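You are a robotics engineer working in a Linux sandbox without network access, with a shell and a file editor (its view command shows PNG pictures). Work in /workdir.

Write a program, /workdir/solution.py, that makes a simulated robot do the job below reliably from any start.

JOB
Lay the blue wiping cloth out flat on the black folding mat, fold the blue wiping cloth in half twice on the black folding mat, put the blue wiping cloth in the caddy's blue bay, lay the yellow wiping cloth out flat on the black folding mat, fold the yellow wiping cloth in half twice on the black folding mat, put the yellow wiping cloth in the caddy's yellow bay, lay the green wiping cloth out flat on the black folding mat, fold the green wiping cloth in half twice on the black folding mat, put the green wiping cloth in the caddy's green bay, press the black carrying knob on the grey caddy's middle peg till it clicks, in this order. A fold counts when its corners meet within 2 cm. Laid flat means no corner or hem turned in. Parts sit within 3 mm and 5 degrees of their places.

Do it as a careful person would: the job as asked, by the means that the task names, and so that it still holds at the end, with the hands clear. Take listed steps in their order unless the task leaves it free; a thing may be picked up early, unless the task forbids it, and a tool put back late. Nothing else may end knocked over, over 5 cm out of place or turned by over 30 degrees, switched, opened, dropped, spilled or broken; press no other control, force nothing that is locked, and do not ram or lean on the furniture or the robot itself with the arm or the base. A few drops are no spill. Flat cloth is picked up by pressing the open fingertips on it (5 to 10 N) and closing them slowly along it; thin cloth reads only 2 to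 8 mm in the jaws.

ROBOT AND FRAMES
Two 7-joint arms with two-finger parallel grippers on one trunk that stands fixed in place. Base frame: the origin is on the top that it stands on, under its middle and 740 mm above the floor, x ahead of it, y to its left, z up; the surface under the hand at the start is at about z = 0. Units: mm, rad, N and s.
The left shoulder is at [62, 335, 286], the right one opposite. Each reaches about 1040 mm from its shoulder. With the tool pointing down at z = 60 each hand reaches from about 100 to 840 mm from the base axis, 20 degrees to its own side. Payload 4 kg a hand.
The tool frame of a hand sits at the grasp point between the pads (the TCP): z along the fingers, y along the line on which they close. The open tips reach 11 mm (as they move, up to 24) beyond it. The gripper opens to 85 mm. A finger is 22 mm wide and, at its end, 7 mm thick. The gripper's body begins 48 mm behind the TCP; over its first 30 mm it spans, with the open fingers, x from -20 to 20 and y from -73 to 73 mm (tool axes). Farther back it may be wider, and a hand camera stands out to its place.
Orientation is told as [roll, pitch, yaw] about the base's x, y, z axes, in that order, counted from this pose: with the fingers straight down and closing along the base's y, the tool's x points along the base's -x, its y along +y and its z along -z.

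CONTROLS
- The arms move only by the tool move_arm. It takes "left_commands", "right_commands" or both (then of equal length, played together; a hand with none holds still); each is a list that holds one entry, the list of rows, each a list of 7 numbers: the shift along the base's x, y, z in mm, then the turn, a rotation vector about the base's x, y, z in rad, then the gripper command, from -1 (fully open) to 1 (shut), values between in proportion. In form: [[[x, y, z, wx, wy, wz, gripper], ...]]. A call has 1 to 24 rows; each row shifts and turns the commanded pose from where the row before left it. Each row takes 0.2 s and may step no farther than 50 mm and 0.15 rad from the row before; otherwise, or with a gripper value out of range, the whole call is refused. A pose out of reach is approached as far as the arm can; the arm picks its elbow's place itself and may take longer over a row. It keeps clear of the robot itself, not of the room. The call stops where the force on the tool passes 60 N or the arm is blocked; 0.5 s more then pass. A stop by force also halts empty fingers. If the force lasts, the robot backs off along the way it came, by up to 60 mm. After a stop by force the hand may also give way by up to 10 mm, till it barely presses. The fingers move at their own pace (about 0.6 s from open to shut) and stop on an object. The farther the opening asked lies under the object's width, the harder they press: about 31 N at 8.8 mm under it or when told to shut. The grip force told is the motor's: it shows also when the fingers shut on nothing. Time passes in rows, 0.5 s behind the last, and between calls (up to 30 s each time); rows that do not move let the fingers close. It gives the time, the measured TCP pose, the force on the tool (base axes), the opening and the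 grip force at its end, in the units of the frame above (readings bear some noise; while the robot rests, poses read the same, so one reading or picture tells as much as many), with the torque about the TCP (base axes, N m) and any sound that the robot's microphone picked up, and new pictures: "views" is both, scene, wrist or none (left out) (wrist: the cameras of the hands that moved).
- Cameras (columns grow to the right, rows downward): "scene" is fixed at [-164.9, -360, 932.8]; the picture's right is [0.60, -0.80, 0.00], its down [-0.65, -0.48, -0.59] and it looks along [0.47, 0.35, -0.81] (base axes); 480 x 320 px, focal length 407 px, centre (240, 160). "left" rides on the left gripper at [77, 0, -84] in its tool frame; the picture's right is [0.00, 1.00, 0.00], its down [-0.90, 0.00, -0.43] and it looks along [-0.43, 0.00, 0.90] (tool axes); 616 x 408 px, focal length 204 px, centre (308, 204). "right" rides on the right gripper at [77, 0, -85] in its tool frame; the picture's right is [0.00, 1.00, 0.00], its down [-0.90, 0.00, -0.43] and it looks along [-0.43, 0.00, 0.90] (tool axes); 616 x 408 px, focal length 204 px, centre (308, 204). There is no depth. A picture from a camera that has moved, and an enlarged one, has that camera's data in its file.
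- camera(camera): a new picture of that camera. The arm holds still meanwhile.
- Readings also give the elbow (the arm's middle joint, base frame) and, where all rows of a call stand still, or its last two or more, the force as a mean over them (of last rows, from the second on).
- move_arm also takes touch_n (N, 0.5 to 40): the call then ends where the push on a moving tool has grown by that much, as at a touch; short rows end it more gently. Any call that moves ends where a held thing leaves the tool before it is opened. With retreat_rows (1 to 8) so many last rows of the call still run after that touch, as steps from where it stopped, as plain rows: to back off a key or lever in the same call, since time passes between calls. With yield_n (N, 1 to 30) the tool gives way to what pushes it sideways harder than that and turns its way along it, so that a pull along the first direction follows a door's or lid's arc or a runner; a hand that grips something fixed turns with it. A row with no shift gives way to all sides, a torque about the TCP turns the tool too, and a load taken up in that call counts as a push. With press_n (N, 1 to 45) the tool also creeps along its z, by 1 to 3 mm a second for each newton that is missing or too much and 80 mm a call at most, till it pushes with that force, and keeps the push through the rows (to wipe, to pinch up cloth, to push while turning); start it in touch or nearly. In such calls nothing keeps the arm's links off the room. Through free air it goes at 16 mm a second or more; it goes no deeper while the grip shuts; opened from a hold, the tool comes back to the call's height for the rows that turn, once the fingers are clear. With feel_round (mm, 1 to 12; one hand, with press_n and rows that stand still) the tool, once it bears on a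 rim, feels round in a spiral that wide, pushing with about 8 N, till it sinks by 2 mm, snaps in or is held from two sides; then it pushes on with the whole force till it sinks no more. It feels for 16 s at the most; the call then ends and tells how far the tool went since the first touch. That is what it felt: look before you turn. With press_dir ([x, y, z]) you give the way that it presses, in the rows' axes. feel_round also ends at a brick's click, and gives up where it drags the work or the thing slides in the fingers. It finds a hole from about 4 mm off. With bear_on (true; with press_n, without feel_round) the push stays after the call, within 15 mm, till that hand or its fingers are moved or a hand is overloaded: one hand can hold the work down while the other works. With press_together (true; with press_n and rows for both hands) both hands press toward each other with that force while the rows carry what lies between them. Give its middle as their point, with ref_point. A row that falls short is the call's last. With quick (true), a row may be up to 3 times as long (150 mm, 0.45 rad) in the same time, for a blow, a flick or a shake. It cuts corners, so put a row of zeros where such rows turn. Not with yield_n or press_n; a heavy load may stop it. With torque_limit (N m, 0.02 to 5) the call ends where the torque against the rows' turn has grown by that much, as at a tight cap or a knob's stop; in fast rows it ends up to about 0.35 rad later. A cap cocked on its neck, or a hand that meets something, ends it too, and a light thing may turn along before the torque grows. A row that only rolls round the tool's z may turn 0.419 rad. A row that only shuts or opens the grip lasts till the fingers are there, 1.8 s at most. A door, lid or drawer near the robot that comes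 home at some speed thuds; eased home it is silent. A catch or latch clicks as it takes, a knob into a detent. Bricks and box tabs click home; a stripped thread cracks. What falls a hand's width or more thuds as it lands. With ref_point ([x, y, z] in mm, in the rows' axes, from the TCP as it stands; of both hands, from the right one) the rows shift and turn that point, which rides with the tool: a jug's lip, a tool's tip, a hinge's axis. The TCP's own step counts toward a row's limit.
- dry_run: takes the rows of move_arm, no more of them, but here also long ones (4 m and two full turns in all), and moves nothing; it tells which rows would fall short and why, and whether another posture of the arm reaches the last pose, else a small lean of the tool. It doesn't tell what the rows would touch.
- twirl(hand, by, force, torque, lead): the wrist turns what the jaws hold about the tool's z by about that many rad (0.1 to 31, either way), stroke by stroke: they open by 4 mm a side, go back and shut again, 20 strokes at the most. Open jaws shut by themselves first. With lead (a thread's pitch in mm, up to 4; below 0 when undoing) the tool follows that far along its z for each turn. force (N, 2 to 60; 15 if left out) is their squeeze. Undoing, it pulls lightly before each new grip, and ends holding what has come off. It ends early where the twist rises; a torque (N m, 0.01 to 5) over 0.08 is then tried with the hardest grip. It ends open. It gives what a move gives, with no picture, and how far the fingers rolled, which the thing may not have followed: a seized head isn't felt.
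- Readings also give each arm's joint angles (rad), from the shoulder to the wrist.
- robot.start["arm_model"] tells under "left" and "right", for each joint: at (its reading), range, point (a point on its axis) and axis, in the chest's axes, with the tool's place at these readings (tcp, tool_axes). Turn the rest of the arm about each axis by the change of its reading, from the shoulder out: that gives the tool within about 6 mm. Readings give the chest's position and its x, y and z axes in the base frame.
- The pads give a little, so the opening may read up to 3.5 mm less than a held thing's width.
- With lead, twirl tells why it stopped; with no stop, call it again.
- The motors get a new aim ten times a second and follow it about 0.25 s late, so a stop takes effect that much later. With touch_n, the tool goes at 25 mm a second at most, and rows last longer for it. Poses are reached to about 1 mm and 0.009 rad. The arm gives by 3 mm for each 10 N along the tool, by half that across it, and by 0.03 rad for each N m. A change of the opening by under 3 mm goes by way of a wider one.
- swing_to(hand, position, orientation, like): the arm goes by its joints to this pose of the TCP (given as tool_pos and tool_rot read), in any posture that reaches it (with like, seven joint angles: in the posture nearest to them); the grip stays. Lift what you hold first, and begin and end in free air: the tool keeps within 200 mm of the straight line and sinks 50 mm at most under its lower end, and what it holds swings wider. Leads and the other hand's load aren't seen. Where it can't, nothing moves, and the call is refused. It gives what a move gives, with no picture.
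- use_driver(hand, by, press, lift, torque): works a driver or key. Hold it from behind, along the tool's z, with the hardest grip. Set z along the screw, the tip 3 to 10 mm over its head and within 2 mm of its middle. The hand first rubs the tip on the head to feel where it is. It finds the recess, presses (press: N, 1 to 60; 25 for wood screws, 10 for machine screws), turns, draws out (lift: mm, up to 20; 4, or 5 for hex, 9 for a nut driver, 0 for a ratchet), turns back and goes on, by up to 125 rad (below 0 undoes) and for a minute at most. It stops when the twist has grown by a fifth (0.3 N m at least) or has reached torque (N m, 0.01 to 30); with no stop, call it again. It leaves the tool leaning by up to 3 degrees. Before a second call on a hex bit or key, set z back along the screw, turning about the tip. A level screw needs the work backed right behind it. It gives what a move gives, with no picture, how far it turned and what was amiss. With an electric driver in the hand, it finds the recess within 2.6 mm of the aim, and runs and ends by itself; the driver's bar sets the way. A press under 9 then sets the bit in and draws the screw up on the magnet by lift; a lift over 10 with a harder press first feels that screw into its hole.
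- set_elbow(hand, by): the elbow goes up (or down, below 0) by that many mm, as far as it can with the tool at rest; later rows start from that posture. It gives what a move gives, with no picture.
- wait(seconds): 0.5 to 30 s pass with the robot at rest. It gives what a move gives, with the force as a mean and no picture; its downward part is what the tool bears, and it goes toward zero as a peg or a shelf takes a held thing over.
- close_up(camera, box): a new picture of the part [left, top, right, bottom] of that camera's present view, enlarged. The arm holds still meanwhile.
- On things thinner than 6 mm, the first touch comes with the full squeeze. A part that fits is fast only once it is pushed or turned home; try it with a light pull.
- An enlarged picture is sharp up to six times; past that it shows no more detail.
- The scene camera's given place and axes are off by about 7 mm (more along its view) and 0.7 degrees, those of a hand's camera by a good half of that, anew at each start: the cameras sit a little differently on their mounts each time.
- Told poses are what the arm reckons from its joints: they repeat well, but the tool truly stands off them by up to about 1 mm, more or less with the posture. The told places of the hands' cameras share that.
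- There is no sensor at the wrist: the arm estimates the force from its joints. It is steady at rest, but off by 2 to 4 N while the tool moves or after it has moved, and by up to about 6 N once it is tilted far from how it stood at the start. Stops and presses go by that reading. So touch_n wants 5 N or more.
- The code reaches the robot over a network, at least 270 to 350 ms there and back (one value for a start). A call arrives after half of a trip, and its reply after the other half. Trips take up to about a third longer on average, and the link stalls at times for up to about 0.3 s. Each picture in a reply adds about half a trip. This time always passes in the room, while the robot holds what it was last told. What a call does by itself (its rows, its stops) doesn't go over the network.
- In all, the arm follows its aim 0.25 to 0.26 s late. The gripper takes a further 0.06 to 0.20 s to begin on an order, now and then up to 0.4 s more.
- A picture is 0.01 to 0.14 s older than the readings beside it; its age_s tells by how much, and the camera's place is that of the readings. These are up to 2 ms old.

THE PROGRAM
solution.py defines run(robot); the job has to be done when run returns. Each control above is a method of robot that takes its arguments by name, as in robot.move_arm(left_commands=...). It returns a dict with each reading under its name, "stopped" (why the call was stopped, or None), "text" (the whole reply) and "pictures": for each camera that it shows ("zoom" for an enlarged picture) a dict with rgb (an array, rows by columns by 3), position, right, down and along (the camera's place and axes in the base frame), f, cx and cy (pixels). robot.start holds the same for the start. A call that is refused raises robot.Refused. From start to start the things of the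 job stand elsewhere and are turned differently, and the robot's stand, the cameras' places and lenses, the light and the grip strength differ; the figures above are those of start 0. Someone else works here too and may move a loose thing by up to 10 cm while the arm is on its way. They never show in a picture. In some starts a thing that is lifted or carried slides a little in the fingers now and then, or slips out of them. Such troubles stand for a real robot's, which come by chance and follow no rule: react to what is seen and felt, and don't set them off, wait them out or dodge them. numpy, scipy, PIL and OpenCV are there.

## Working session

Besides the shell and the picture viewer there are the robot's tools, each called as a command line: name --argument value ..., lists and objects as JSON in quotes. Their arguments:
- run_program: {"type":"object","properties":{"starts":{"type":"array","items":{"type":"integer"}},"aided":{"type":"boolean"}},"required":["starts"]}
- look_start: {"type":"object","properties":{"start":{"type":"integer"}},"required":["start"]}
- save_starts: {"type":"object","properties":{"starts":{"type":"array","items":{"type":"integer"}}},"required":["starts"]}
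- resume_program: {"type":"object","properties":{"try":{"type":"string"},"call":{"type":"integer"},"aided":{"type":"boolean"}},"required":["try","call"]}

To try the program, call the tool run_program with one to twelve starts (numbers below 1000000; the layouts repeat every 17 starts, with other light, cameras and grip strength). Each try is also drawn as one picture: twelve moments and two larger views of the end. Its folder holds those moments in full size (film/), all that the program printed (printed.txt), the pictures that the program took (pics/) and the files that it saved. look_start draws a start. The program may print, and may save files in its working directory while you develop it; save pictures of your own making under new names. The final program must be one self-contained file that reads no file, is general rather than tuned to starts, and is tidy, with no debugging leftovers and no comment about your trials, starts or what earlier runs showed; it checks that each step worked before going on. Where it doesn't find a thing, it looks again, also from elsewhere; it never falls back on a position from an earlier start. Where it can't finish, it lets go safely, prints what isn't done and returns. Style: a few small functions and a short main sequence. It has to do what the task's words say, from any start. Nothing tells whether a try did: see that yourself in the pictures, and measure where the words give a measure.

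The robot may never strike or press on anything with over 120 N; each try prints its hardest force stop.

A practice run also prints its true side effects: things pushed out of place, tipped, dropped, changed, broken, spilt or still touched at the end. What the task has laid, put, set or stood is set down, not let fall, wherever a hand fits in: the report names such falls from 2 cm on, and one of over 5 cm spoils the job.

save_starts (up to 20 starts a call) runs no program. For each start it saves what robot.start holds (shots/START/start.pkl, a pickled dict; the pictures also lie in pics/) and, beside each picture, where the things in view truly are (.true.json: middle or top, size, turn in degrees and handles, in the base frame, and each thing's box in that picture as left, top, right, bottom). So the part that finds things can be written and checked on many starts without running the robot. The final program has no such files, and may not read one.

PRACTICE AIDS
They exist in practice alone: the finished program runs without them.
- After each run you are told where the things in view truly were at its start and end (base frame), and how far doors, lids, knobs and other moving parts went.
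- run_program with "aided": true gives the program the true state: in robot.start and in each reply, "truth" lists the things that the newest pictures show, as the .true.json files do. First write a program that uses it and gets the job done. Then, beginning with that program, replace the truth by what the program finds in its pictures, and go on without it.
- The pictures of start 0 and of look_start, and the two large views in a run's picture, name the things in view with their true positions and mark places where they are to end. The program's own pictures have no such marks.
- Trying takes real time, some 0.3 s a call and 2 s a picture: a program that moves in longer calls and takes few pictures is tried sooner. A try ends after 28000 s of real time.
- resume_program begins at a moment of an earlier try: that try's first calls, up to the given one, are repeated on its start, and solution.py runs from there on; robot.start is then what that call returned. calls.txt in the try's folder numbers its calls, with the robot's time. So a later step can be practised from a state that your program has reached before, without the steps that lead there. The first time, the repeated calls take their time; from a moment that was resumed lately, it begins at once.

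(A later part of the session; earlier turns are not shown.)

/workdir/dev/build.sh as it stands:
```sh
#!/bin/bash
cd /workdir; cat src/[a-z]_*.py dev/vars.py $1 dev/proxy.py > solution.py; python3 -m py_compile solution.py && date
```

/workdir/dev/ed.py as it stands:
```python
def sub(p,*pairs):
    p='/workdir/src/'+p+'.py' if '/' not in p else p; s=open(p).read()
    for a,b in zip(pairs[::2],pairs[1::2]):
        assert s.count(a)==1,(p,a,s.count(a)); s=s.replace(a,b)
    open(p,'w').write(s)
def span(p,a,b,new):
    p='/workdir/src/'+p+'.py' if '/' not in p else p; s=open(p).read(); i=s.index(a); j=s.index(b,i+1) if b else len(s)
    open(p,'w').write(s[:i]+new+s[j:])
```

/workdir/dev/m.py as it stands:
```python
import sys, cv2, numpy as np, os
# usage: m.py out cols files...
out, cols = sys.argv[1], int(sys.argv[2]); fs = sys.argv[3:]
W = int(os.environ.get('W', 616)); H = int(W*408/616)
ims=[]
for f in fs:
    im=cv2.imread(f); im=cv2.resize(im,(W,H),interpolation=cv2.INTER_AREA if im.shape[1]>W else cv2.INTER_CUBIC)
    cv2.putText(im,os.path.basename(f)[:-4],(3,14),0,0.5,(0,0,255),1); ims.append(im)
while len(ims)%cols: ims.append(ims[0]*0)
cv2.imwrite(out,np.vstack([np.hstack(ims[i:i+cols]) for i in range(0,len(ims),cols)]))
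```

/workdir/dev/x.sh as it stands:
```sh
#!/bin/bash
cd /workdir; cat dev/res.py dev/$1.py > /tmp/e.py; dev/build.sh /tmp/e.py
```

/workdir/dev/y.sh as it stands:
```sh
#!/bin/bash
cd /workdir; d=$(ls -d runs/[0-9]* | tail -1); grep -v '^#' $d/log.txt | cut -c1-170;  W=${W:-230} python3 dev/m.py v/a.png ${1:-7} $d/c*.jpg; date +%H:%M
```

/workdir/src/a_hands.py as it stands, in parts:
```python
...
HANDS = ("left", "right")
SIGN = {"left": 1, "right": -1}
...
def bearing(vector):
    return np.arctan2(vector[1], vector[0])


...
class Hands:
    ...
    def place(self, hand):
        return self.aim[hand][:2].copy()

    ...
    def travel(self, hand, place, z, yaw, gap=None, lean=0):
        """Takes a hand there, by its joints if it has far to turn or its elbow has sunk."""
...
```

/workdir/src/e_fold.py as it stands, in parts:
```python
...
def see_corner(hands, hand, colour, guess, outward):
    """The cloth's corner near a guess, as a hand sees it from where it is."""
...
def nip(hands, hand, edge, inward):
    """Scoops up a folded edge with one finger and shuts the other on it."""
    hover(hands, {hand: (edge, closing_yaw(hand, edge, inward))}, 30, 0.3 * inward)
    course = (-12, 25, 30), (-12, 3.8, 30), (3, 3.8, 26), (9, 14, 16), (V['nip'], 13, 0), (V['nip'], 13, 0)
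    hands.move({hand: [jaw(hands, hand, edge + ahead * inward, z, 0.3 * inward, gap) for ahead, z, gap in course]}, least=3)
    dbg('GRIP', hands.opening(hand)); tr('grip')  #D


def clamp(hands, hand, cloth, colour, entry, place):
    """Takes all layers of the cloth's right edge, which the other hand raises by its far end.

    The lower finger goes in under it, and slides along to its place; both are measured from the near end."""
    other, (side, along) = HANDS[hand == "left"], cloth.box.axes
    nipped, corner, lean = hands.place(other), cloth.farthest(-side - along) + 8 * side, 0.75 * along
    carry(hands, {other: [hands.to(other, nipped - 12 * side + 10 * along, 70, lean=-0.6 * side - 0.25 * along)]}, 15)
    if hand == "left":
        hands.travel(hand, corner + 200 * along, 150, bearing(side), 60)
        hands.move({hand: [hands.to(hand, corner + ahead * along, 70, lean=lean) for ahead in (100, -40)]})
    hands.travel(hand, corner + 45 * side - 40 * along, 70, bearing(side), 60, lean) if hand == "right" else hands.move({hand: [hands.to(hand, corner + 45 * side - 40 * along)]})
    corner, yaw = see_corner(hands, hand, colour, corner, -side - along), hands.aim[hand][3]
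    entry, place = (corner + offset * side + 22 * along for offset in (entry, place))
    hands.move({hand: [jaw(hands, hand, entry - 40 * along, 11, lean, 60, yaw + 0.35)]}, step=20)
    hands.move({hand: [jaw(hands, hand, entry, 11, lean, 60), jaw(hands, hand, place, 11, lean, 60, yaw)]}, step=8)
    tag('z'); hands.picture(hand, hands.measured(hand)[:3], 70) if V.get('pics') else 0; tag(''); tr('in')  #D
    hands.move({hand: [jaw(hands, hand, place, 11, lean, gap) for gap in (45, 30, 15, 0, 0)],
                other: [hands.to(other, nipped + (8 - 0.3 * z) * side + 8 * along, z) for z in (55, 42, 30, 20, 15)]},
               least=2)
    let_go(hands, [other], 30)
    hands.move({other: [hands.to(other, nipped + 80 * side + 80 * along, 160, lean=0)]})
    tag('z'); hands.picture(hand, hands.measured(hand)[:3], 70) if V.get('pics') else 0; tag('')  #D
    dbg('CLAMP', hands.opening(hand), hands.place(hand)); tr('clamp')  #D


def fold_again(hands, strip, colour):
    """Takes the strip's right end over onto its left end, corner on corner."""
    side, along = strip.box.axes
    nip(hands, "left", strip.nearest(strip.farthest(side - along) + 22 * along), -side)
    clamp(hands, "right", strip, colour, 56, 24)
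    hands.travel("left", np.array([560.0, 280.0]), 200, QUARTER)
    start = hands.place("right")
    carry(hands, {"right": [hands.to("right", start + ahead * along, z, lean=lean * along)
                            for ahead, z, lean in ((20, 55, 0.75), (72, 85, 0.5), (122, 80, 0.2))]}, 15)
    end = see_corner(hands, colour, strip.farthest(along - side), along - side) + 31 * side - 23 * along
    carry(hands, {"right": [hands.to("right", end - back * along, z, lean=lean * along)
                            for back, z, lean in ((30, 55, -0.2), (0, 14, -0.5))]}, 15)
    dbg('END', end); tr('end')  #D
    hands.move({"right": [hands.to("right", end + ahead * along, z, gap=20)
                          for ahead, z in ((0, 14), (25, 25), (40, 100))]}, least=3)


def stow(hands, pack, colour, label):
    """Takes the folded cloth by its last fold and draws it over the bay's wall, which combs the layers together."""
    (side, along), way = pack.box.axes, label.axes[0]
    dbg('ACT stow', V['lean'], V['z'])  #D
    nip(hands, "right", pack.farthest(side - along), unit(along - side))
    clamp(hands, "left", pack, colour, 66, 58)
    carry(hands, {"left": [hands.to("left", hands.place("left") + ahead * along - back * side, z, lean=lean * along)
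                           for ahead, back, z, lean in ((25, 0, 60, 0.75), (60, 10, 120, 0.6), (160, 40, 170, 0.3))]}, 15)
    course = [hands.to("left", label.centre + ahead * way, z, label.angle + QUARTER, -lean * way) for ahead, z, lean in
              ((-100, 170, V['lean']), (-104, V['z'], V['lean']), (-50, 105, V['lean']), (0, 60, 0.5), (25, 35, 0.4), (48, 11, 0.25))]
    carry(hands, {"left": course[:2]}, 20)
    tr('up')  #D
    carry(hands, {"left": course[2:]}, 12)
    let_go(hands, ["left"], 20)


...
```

```bash
cd /workdir; W=400 dev/y.sh 4
```

```text
   FOLDED [129,126] 0.96 0.01 [361,-32] 26.17
   TRUTH blue folded [[304,29,3],[303,20,8],[300,27,7],[302,31,4]] open 0.27 top 16 spread 11 c [360,-30,5] t 278
   ACT stow 0.85 120
   GRIP 1.60
   TRUTH blue grip [[305,27,3],[307,18,9],[306,21,9],[303,29,4]] open 0.26 top 22 spread 11 c [363,-32,5] t 290
   TEXT left hand out of reach, approached as far as the arm can: row 3 (row 3: the arm would meet the other arm; short by 17.0 mm and 0.087 rad)
   TEXT left hand out of reach, approached as far as the arm can: row 1 (row 1: the arm would meet the other arm; short by 45.0 mm and 0.105 rad)
   CORNER [310,-98] [307,-91]
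   TRUTH blue corner [[312,23,3],[313,15,7],[312,16,6],[310,26,4]] open 0.20 top 75 spread 11 c [358,-36,24] t 300
   TEXT left hand out of reach, approached as far as the arm can: row 1 (row 1: the arm would meet the other arm; short by 20.0 mm and 0.052 rad)
   TEXT left hand out of reach, approached as far as the arm can: row 1 (row 1: the arm would meet the other arm; short by 8.0 mm and 0.035 rad)
   TEXT left hand out of reach, approached as far as the arm can: row 1 (row 1: the arm would meet the other arm; short by 1.0 mm and 0.07 rad)
   TRUTH blue in [[312,23,3],[313,15,7],[312,16,6],[310,26,4]] open 0.20 top 75 spread 11 c [358,-36,24] t 304
   TEXT left hand out of reach, approached as far as the arm can: row 1 (row 1: the arm would meet the other arm; short by 38.0 mm and 0.105 rad)
   CLAMP 57.20 [305,77]
   TRUTH blue clamp [[312,24,3],[312,12,10],[312,15,9],[311,26,3]] open 0.27 top 21 spread 14 c [359,-46,6] t 311
   LOST [0] [32]
   EXC Traceback (most recent call last):
  File "solution.py", line 1186, in run
    try: _run(_Proxy(robot))
         ~~~~^^^^^^^^^^^^^^^
  File "solution.py", line 1135, in run
    stow(g,pack,'blue',label); check_stowed(g,'blue',label)
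    ~~~~^^^^^^^^^^^^^^^^^^^^^
  File "solution.py", line 946, in stow
    carry(hands, {"left": [hands.to("left", hands.place("left") + ahead * along - back * side, z, lean=lean * along)
    ~~~~~^^^^^^^^^^^^^^^^^^^^^^^^^^^^^^^^^^^^^^^^^^^^^^^^^^^^^^^^^^^^^^^^^^^^^^^^^^^^^^^^^^^^^^^^^^^^^^^^^^^^^^^^^^^
                           for ahead, back, z, lean in ((25, 0, 60, 0.75), (60, 10, 120, 0.6), (160, 40, 170, 0.3))]}, 15)
                           ^^^^^^^^^^^^^^^^^^^^^^^^^^^^^^^^^^^^^^^^^^^^^^^^^^^^^^^^^^^^^^^^^^^^^^^^^^^^^^^^^^^^^^^^^^^^^^^
  File "solution.py", line 566, in carry
    raise Failed("a hand lost its hold or was stopped on the way")
<run_path>.Failed: a hand lost its hold or was stopped on the way

00:08
```

View /workdir/v/a.png

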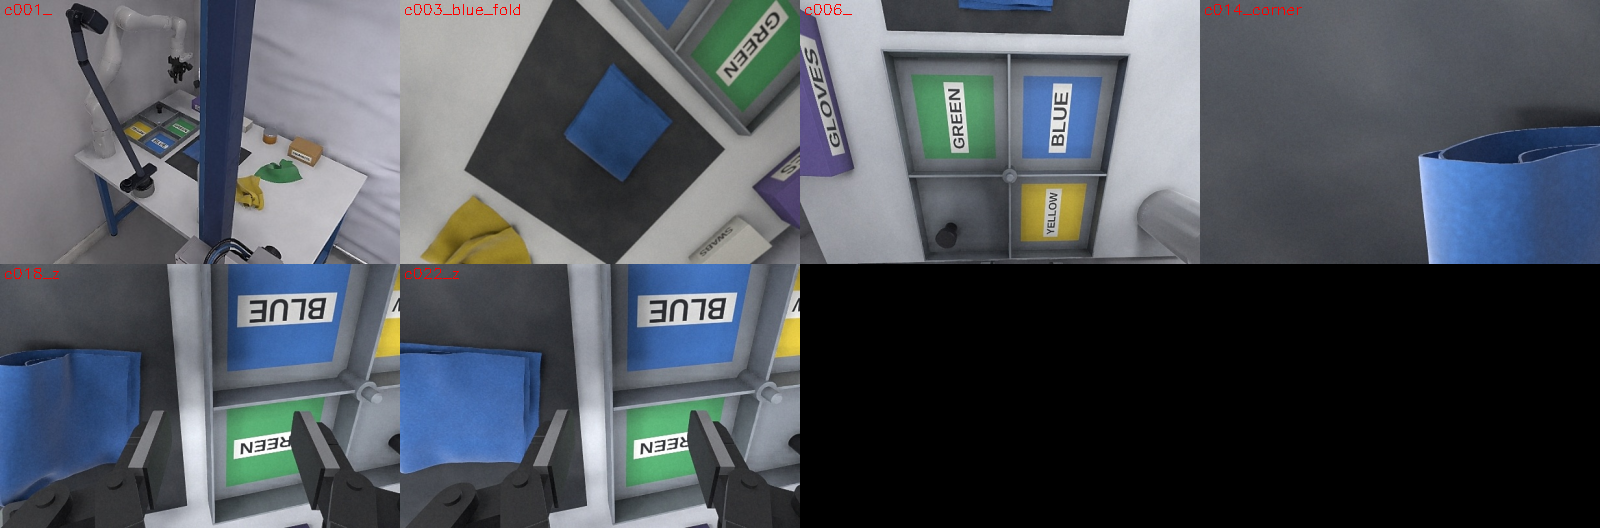

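```bash
cd /workdir
cat > /tmp/p.py <<'EOF'
exec(open('dev/ed.py').read())
span('e_fold','    if hand == "left":\n        hands.travel(hand, corner + 200','    corner, yaw = see','''    hands.travel(hand, corner + 45 * side - 30 * along, 70, bearing(side), 60, lean)
''')
sub('e_fold','def clamp(hands, hand, cloth, colour, entry, place)','def clamp(hands, hand, cloth, colour, side, along, entry, place)',
'''other, (side, along) = HANDS[hand == "left"], cloth.box.axes''','''other = HANDS[hand == "left"]''','yaw + 0.35)','yaw - 0.35 * SIGN[hand])',
'strip, colour, 56','strip, colour, side, along, 56','pack, colour, 66, 58','pack, colour, -along, -side, 62, 56',
'''    nip(hands, "right", pack''','''    hands.travel("left", pack.centre + 100 * side + 200 * along, 150, bearing(-along))
    nip(hands, "right", pack''',
'''hands.place("left") + ahead * along - back * side, z, lean=lean * along)
                           for ahead, back, z, lean in ((25, 0, 60, 0.75), (60, 10, 120, 0.6), (160, 40, 170, 0.3))''',
'''hands.place("left") - back * side, z, lean=-lean * side)
                           for back, z, lean in ((25, 60, 0.75), (60, 120, 0.5), (80, 170, 0))''','see_corner(hands, colour, strip','see_corner(hands, "right", colour, strip')
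EOF
python3 /tmp/p.py; dev/x.sh e70
```

```text
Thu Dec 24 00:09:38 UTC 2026
```

resume_program --try "067_start23" --call 92 --aided true

```text
start 23: the program ran to its end; ended at 345 s after 27 calls; force stops 0; side effects: none; picture: runs/073_start23/film.png
truly, at the start (base frame, mm): blue wiping cloth middle [374.0, -57.0, 20.0], its own corners [[415.0, 31.0, 3.0], [406.0, -72.0, 3.0], [375.0, -175.0, 3.0], [318.0, -11.0, 22.0]], 32% lying open; black folding mat top [360.0, -95.0, 2.0], turned -90.0 degrees; caddy's blue bay top [278.0, 165.0, 4.0], turned -90.0 degrees; yellow wiping cloth middle [275.0, -389.0, 15.0], its own corners [[225.0, -398.0, 25.0], [237.0, -458.0, 1.0], [407.0, -368.0, 4.0], [226.0, -275.0, 5.0]], 43% lying open; caddy's yellow bay top [278.0, 330.0, 4.0], turned -90.0 degrees; green wiping cloth middle [492.0, -421.0, 14.0], its own corners [[391.0, -338.0, 1.0], [535.0, -395.0, 1.0], [592.0, -435.0, 1.0], [520.0, -530.0, 7.0]], 40% lying open; caddy's green bay top [443.0, 165.0, 4.0], turned -90.0 degrees; black carrying knob middle [474.0, 357.0, 29.0], turned -14.0 degrees; grey caddy middle [360.0, 248.0, 27.0], turned -90.0 degrees; glove box middle [670.0, 140.0, 30.0], turned -93.0 degrees; swab box middle [670.0, -70.0, 23.0], turned -91.0 degrees; hand paste tin middle [670.0, -260.0, 30.0], turned -90.0 degrees; hairnet box middle [670.0, -460.0, 35.0], turned -87.0 degrees
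truly, at the end (base frame, mm): blue wiping cloth middle [290.0, 340.0, 8.0], its own corners [[223.0, 286.0, 9.0], [240.0, 286.0, 5.0], [240.0, 283.0, 5.0], [225.0, 280.0, 7.0]], 28% lying open; black folding mat top [360.0, -95.0, 2.0], turned -90.0 degrees; caddy's blue bay top [278.0, 165.0, 4.0], turned -90.0 degrees; yellow wiping cloth middle [275.0, -389.0, 15.0], its own corners [[225.0, -398.0, 25.0], [237.0, -458.0, 1.0], [407.0, -368.0, 4.0], [226.0, -275.0, 5.0]], 43% lying open; caddy's yellow bay top [278.0, 330.0, 4.0], turned -90.0 degrees; green wiping cloth middle [492.0, -421.0, 14.0], its own corners [[391.0, -338.0, 1.0], [535.0, -395.0, 1.0], [592.0, -435.0, 1.0], [520.0, -530.0, 7.0]], 40% lying open; caddy's green bay top [443.0, 165.0, 4.0], turned -90.0 degrees; black carrying knob middle [474.0, 357.0, 29.0], turned -14.0 degrees; grey caddy middle [360.0, 248.0, 27.0], turned -90.0 degrees; hand paste tin middle [670.0, -260.0, 30.0], turned -90.0 degrees; swab box middle [670.0, -70.0, 23.0], turned -91.0 degrees
  try: _run(_Proxy(robot))
         ~~~~^^^^^^^^^^^^^^^
  File "solution.py", line 1133, in run
    stow(g,pack,'blue',label); check_stowed(g,'blue',label)
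                               ~~~~~~~~~~~~^^^^^^^^^^^^^^^^
  File "solution.py", line 963, in check_stowed
    raise Failed(f"the {colour} cloth does not lie folded in its bay")
<run_path>.Failed: the blue cloth does not lie folded in its bay
```

```bash
cd /workdir; W=400 dev/y.sh 4
```

```text
   FOLDED [129,126] 0.96 0.01 [361,-32] 26.16
   TRUTH blue folded [[304,29,3],[303,20,8],[300,27,7],[302,31,4]] open 0.27 top 16 spread 11 c [360,-30,5] t 278
   ACT stow 0.85 120
   GRIP 1.60
   TRUTH blue grip [[305,28,3],[307,18,9],[306,22,8],[303,30,4]] open 0.26 top 21 spread 12 c [362,-32,6] t 301
   CORNER [427,31] [423,21]
   TRUTH blue corner [[309,23,3],[325,19,10],[325,21,9],[308,25,3]] open 0.23 top 77 spread 18 c [370,-31,18] t 306
   TRUTH blue in [[309,23,3],[325,19,10],[324,21,9],[307,25,3]] open 0.23 top 77 spread 18 c [369,-31,18] t 311
   CLAMP 2.40 [405,-25]
   TRUTH blue clamp [[310,33,3],[321,28,11],[321,31,10],[308,36,3]] open 0.26 top 35 spread 15 c [367,-28,8] t 321
   TRUTH blue up [[146,285,24],[163,290,27],[163,285,30],[150,282,20]] open 0.11 top 143 spread 17 c [167,340,81] t 335
   TRUTH blue bay [[223,286,9],[240,286,5],[240,283,5],[225,280,7]] open 0.28 top 25 spread 17 c [290,340,8] t 344
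   STOWED [136,128] 0.93 [18,9] 0.97 0.03
   EXC Traceback (most recent call last):
  File "solution.py", line 1184, in run
    try: _run(_Proxy(robot))
         ~~~~^^^^^^^^^^^^^^^
  File "solution.py", line 1133, in run
    stow(g,pack,'blue',label); check_stowed(g,'blue',label)
                               ~~~~~~~~~~~~^^^^^^^^^^^^^^^^
  File "solution.py", line 963, in check_stowed
    raise Failed(f"the {colour} cloth does not lie folded in its bay")
<run_path>.Failed: the blue cloth does not lie folded in its bay

00:12
```

View /workdir/v/a.png

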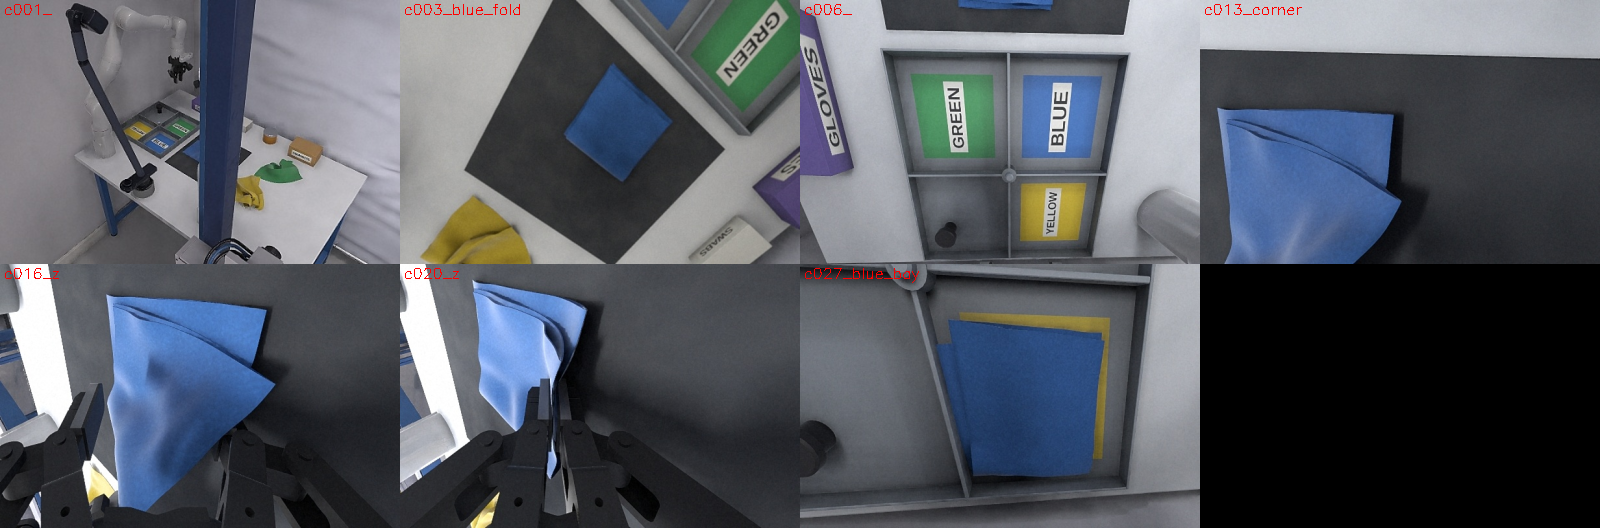

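```bash
cd /workdir; cat src/e_fold.py; cat dev/vars.py; cat dev/e70.py; cat dev/x.sh dev/y.sh dev/z.sh
```

```text
# ---------------------------------------------------------------- folding and stowing

def see_folded(bench, colour, size):
    """The folded cloth, if it has the size that an even fold gives."""
    tag(colour + '_fold')  #D
    cloth = bench.see_cloth(colour, radius=160)
    box = cloth.box
    dbg('FOLDED', box.size, box.filled, box.angle, box.centre, cloth.spread * 100); tr('folded'); tag('')  #D
    if abs(box.size - size).max() > 22 or box.filled < 0.85:
        raise Failed(f"a fold of the {colour} cloth is uneven")
    return cloth


def see_corner(hands, hand, colour, guess, outward):
    """The cloth's corner near a guess, as a hand sees it from where it is."""
    tag('corner')  #D
    plan = Plan(hands.picture(hand, np.r_[guess, 4], 45), guess, 45)
    tag('')  #D
    for ring in plan.outlines(plan.coloured(colour), 200):
        dbg('CORNER', ring[(ring @ outward).argmax()], guess); tr('corner')  #D
        return ring[(ring @ outward).argmax()]
    raise Failed(f"a corner of the {colour} cloth is not where it was")


def fold_once(hands, corners):
    """Lifts the cloth by both ends of a middle line, so that its halves hang together, and lays it down."""
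    left, right = corners[:2].mean(0), corners[2:].mean(0)
    along = unit(left - right)
    dbg('ACT fold', V['nip'])  #D
    hover(hands, {"left": (left - 22 * along, bearing(-along)), "right": (right + 22 * along, bearing(-along))}, 44)
    pinch(hands, HANDS)
    carry(hands, {hand: [hands.to(hand, z=126)] for hand in HANDS}, 15)
    ahead = (FOLD_LINE - corners[:, 0].mean()) * X
    drape(hands, {hand: hands.place(hand) + ahead for hand in HANDS}, -across(along),
          [(170, 120), (120, 96), (66, 67), (23, 36), (0, 10)])
    let_go(hands, HANDS)


def jaw(hands, hand, place, z, lean, gap, yaw=None):
    """The pose of a leaning hand that has the tip of its lower finger there."""
    pose = hands.to(hand, place, z, yaw, lean, gap)
    tips = attitude(pose).apply([[0, side * gap / 2, shortening(gap)] for side in (1, -1)])
    pose[:3] -= tips[tips[:, 2].argmin()]
    return pose


def nip(hands, hand, edge, inward):
    """Scoops up a folded edge with one finger and shuts the other on it."""
    hover(hands, {hand: (edge, closing_yaw(hand, edge, inward))}, 30, 0.3 * inward)
    course = (-12, 25, 30), (-12, 3.8, 30), (3, 3.8, 26), (9, 14, 16), (V['nip'], 13, 0), (V['nip'], 13, 0)
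    hands.move({hand: [jaw(hands, hand, edge + ahead * inward, z, 0.3 * inward, gap) for ahead, z, gap in course]}, least=3)
    dbg('GRIP', hands.opening(hand)); tr('grip')  #D


def clamp(hands, hand, cloth, colour, side, along, entry, place):
    """Takes all layers of the cloth's right edge, which the other hand raises by its far end.

    The lower finger goes in under it, and slides along to its place; both are measured from the near end."""
    other = HANDS[hand == "left"]
    nipped, corner, lean = hands.place(other), cloth.farthest(-side - along) + 8 * side, 0.75 * along
    carry(hands, {other: [hands.to(other, nipped - 12 * side + 10 * along, 70, lean=-0.6 * side - 0.25 * along)]}, 15)
    hands.travel(hand, corner + 45 * side - 30 * along, 70, bearing(side), 60, lean)
    corner, yaw = see_corner(hands, hand, colour, corner, -side - along), hands.aim[hand][3]
    entry, place = (corner + offset * side + 22 * along for offset in (entry, place))
    hands.move({hand: [jaw(hands, hand, entry - 40 * along, 11, lean, 60, yaw - 0.35 * SIGN[hand])]}, step=20)
    hands.move({hand: [jaw(hands, hand, entry, 11, lean, 60), jaw(hands, hand, place, 11, lean, 60, yaw)]}, step=8)
    tag('z'); hands.picture(hand, hands.measured(hand)[:3], 70) if V.get('pics') else 0; tag(''); tr('in')  #D
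    hands.move({hand: [jaw(hands, hand, place, 11, lean, gap) for gap in (45, 30, 15, 0, 0)],
                other: [hands.to(other, nipped + (8 - 0.3 * z) * side + 8 * along, z) for z in (55, 42, 30, 20, 15)]},
               least=2)
    let_go(hands, [other], 30)
    hands.move({other: [hands.to(other, nipped + 80 * side + 80 * along, 160, lean=0)]})
    tag('z'); hands.picture(hand, hands.measured(hand)[:3], 70) if V.get('pics') else 0; tag('')  #D
    dbg('CLAMP', hands.opening(hand), hands.place(hand)); tr('clamp')  #D


def fold_again(hands, strip, colour):
    """Takes the strip's right end over onto its left end, corner on corner."""
    side, along = strip.box.axes
    nip(hands, "left", strip.nearest(strip.farthest(side - along) + 22 * along), -side)
    clamp(hands, "right", strip, colour, side, along, 56, 24)
    hands.travel("left", np.array([560.0, 280.0]), 200, QUARTER)
    start = hands.place("right")
    carry(hands, {"right": [hands.to("right", start + ahead * along, z, lean=lean * along)
                            for ahead, z, lean in ((20, 55, 0.75), (72, 85, 0.5), (122, 80, 0.2))]}, 15)
    end = see_corner(hands, "right", colour, strip.farthest(along - side), along - side) + 31 * side - 23 * along
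    carry(hands, {"right": [hands.to("right", end - back * along, z, lean=lean * along)
                            for back, z, lean in ((30, 55, -0.2), (0, 14, -0.5))]}, 15)
    dbg('END', end); tr('end')  #D
    hands.move({"right": [hands.to("right", end + ahead * along, z, gap=20)
                          for ahead, z in ((0, 14), (25, 25), (40, 100))]}, least=3)


def stow(hands, pack, colour, label):
    """Takes the folded cloth by its last fold and draws it over the bay's wall, which combs the layers together."""
    (side, along), way = pack.box.axes, label.axes[0]
    dbg('ACT stow', V['lean'], V['z'])  #D
    hands.travel("left", pack.centre + 100 * side + 200 * along, 150, bearing(-along))
    nip(hands, "right", pack.farthest(side - along), unit(along - side))
    clamp(hands, "left", pack, colour, -along, -side, 62, 56)
    carry(hands, {"left": [hands.to("left", hands.place("left") - back * side, z, lean=-lean * side)
                           for back, z, lean in ((25, 60, 0.75), (60, 120, 0.5), (80, 170, 0))]}, 15)
    course = [hands.to("left", label.centre + ahead * way, z, label.angle + QUARTER, -lean * way) for ahead, z, lean in
              ((-100, 170, V['lean']), (-104, V['z'], V['lean']), (-50, 105, V['lean']), (0, 60, 0.5), (25, 35, 0.4), (48, 11, 0.25))]
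    carry(hands, {"left": course[:2]}, 20)
    tr('up')  #D
    carry(hands, {"left": course[2:]}, 12)
    let_go(hands, ["left"], 20)


def check_stowed(hands, colour, label):
    """The folded cloth must cover the label, lettering and all, and stand out little beyond it."""
    tag(colour + '_bay')  #D
    plan = Plan(look(hands, "left", label.centre, 130, height=240, turned=1), label.centre, 130, z=10)
    mask = plan.coloured(colour)
    rings, covered = plan.outlines(mask, 5000), mask[label.holds(plan.points, -8)].mean()
    tr('bay'); tag('')  #D
    if rings: dbg('STOWED', Box(rings[0]).size, Box(rings[0]).filled, Box(rings[0]).centre - label.centre, covered, Cloth(plan, rings[0]).roughness(label.centre, 90))  #D
    if not (rings and covered > 0.97 and label.holds(rings[0], 22).all() and Box(rings[0]).size.max() < 142):
        raise Failed(f"the {colour} cloth does not lie folded in its bay")


def take_from_caddy(hands, bench, colour, chance):
    """Brings a cloth that lies badly in or on the caddy back to the mat."""
    park(hands, "right")
    for _ in range(5):
        tag(colour + '_back')  #D
        plan = Plan(look(hands, "left", bench.caddy, 200, turned=1), bench.caddy, 170, z=10)
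        tag('')  #D
        mask, local = plan.coloured(colour), (plan.points - bench.caddy) @ bench.axes.T
        off_label = abs(local - bench.bays[colour]).max(2)
        strays = mask & (off_label > 68)
        if strays.sum() < 900 and mask[off_label < 52].mean() < 0.93:
            return
        room = np.minimum(cv2.distanceTransform(np.uint8(mask), cv2.DIST_L2, 3), 22) ** 4 * (1 + 4 * strays)
        room = np.float64(room * (abs(abs(local) - 82) < (48, 60)).all(2)).ravel() + 1e-9
        place = chance.choice(plan.points.reshape(-1, 2), p=room / room.sum())
        try:
            hover(hands, {"left": (place, QUARTER)}, 44)
            hands.move({"left": [hands.to("left", z=5)]}, step=5, touch_n=6)
            pinch(hands, ["left"], hands.aim["left"][2])
            carry(hands, {"left": [hands.to("left", z=290), hands.to("left", bench.work - 100 * X, 290)]}, 30)
            drape(hands, {"left": bench.work + 60 * X}, X, [(213, 188), (76, 115), (0, 20)])
        except Failed:
            pass
        set_down(hands)


def put_away(hands, bench, colour, chance):
    """Lays one cloth flat, folds it and stows it, beginning anew if a step goes wrong."""
    for _ in range(V['tries']):
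        try:
            corners = lay_flat(hands, bench, colour, chance)
            vary_fold()  #D
            fold_once(hands, corners)
            fold_again(hands, see_folded(bench, colour, (SIDE / 2, SIDE + 4)), colour)
            label = clear_bay(hands, bench, colour)
            pack = see_folded(bench, colour, (SIDE / 2, SIDE / 2))
            stow(hands, pack, colour, label)
            return check_stowed(hands, colour, label)
        except (Failed, hands.robot.Refused) as trouble:
            dbg('FAILED', trouble)  #D
            reason = trouble
            set_down(hands)
            take_from_caddy(hands, bench, colour, chance)
    raise Failed(reason)

V = dict(colours=['blue', 'yellow', 'green'], rounds=20, tries=1, tmax=1000)
def _pick(*a): return a[_RNG.integers(len(a))]
def vary_lay():
    if _ST['t'] > V['tmax']: raise TimeoutError
    V['endz'] = 10; V['shake'] = 1; V['low'] = 60
def vary_fold():
    V['lean'] = _pick(.6,.85); V['z'] = _pick(118,128); V['nip'] = _pick(12,17)
V['cal']=dict(right=[4.3,2.2,-1.1],left=[3.4,3.7,.4]); V['pics']=1
def run(robot):
    g,b=resume(robot); V['lean']=.85; V['z']=120; V['nip']=17
    pack=see_folded(b,'blue',(SIDE/2,SIDE/2))
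    park(g,'right'); label=b.see_bay('yellow', around(b.caddy - 20 * Y, 70))
    stow(g,pack,'blue',label); check_stowed(g,'blue',label)
#!/bin/bash
cd /workdir; cat dev/res.py dev/$1.py > /tmp/e.py; dev/build.sh /tmp/e.py
#!/bin/bash
cd /workdir; d=$(ls -d runs/[0-9]* | tail -1); grep -v '^#' $d/log.txt | cut -c1-170;  W=${W:-230} python3 dev/m.py v/a.png ${1:-7} $d/c*.jpg; date +%H:%M
#!/bin/bash
cd /workdir; d=$(ls -d runs/[0-9]* | tail -1); date +%H:%M; grep -v '^#' $d/log.txt | cut -c1-170; W=${W:-400} python3 dev/m.py v/a.png ${1:-4} $d/c*_z.jpg
```

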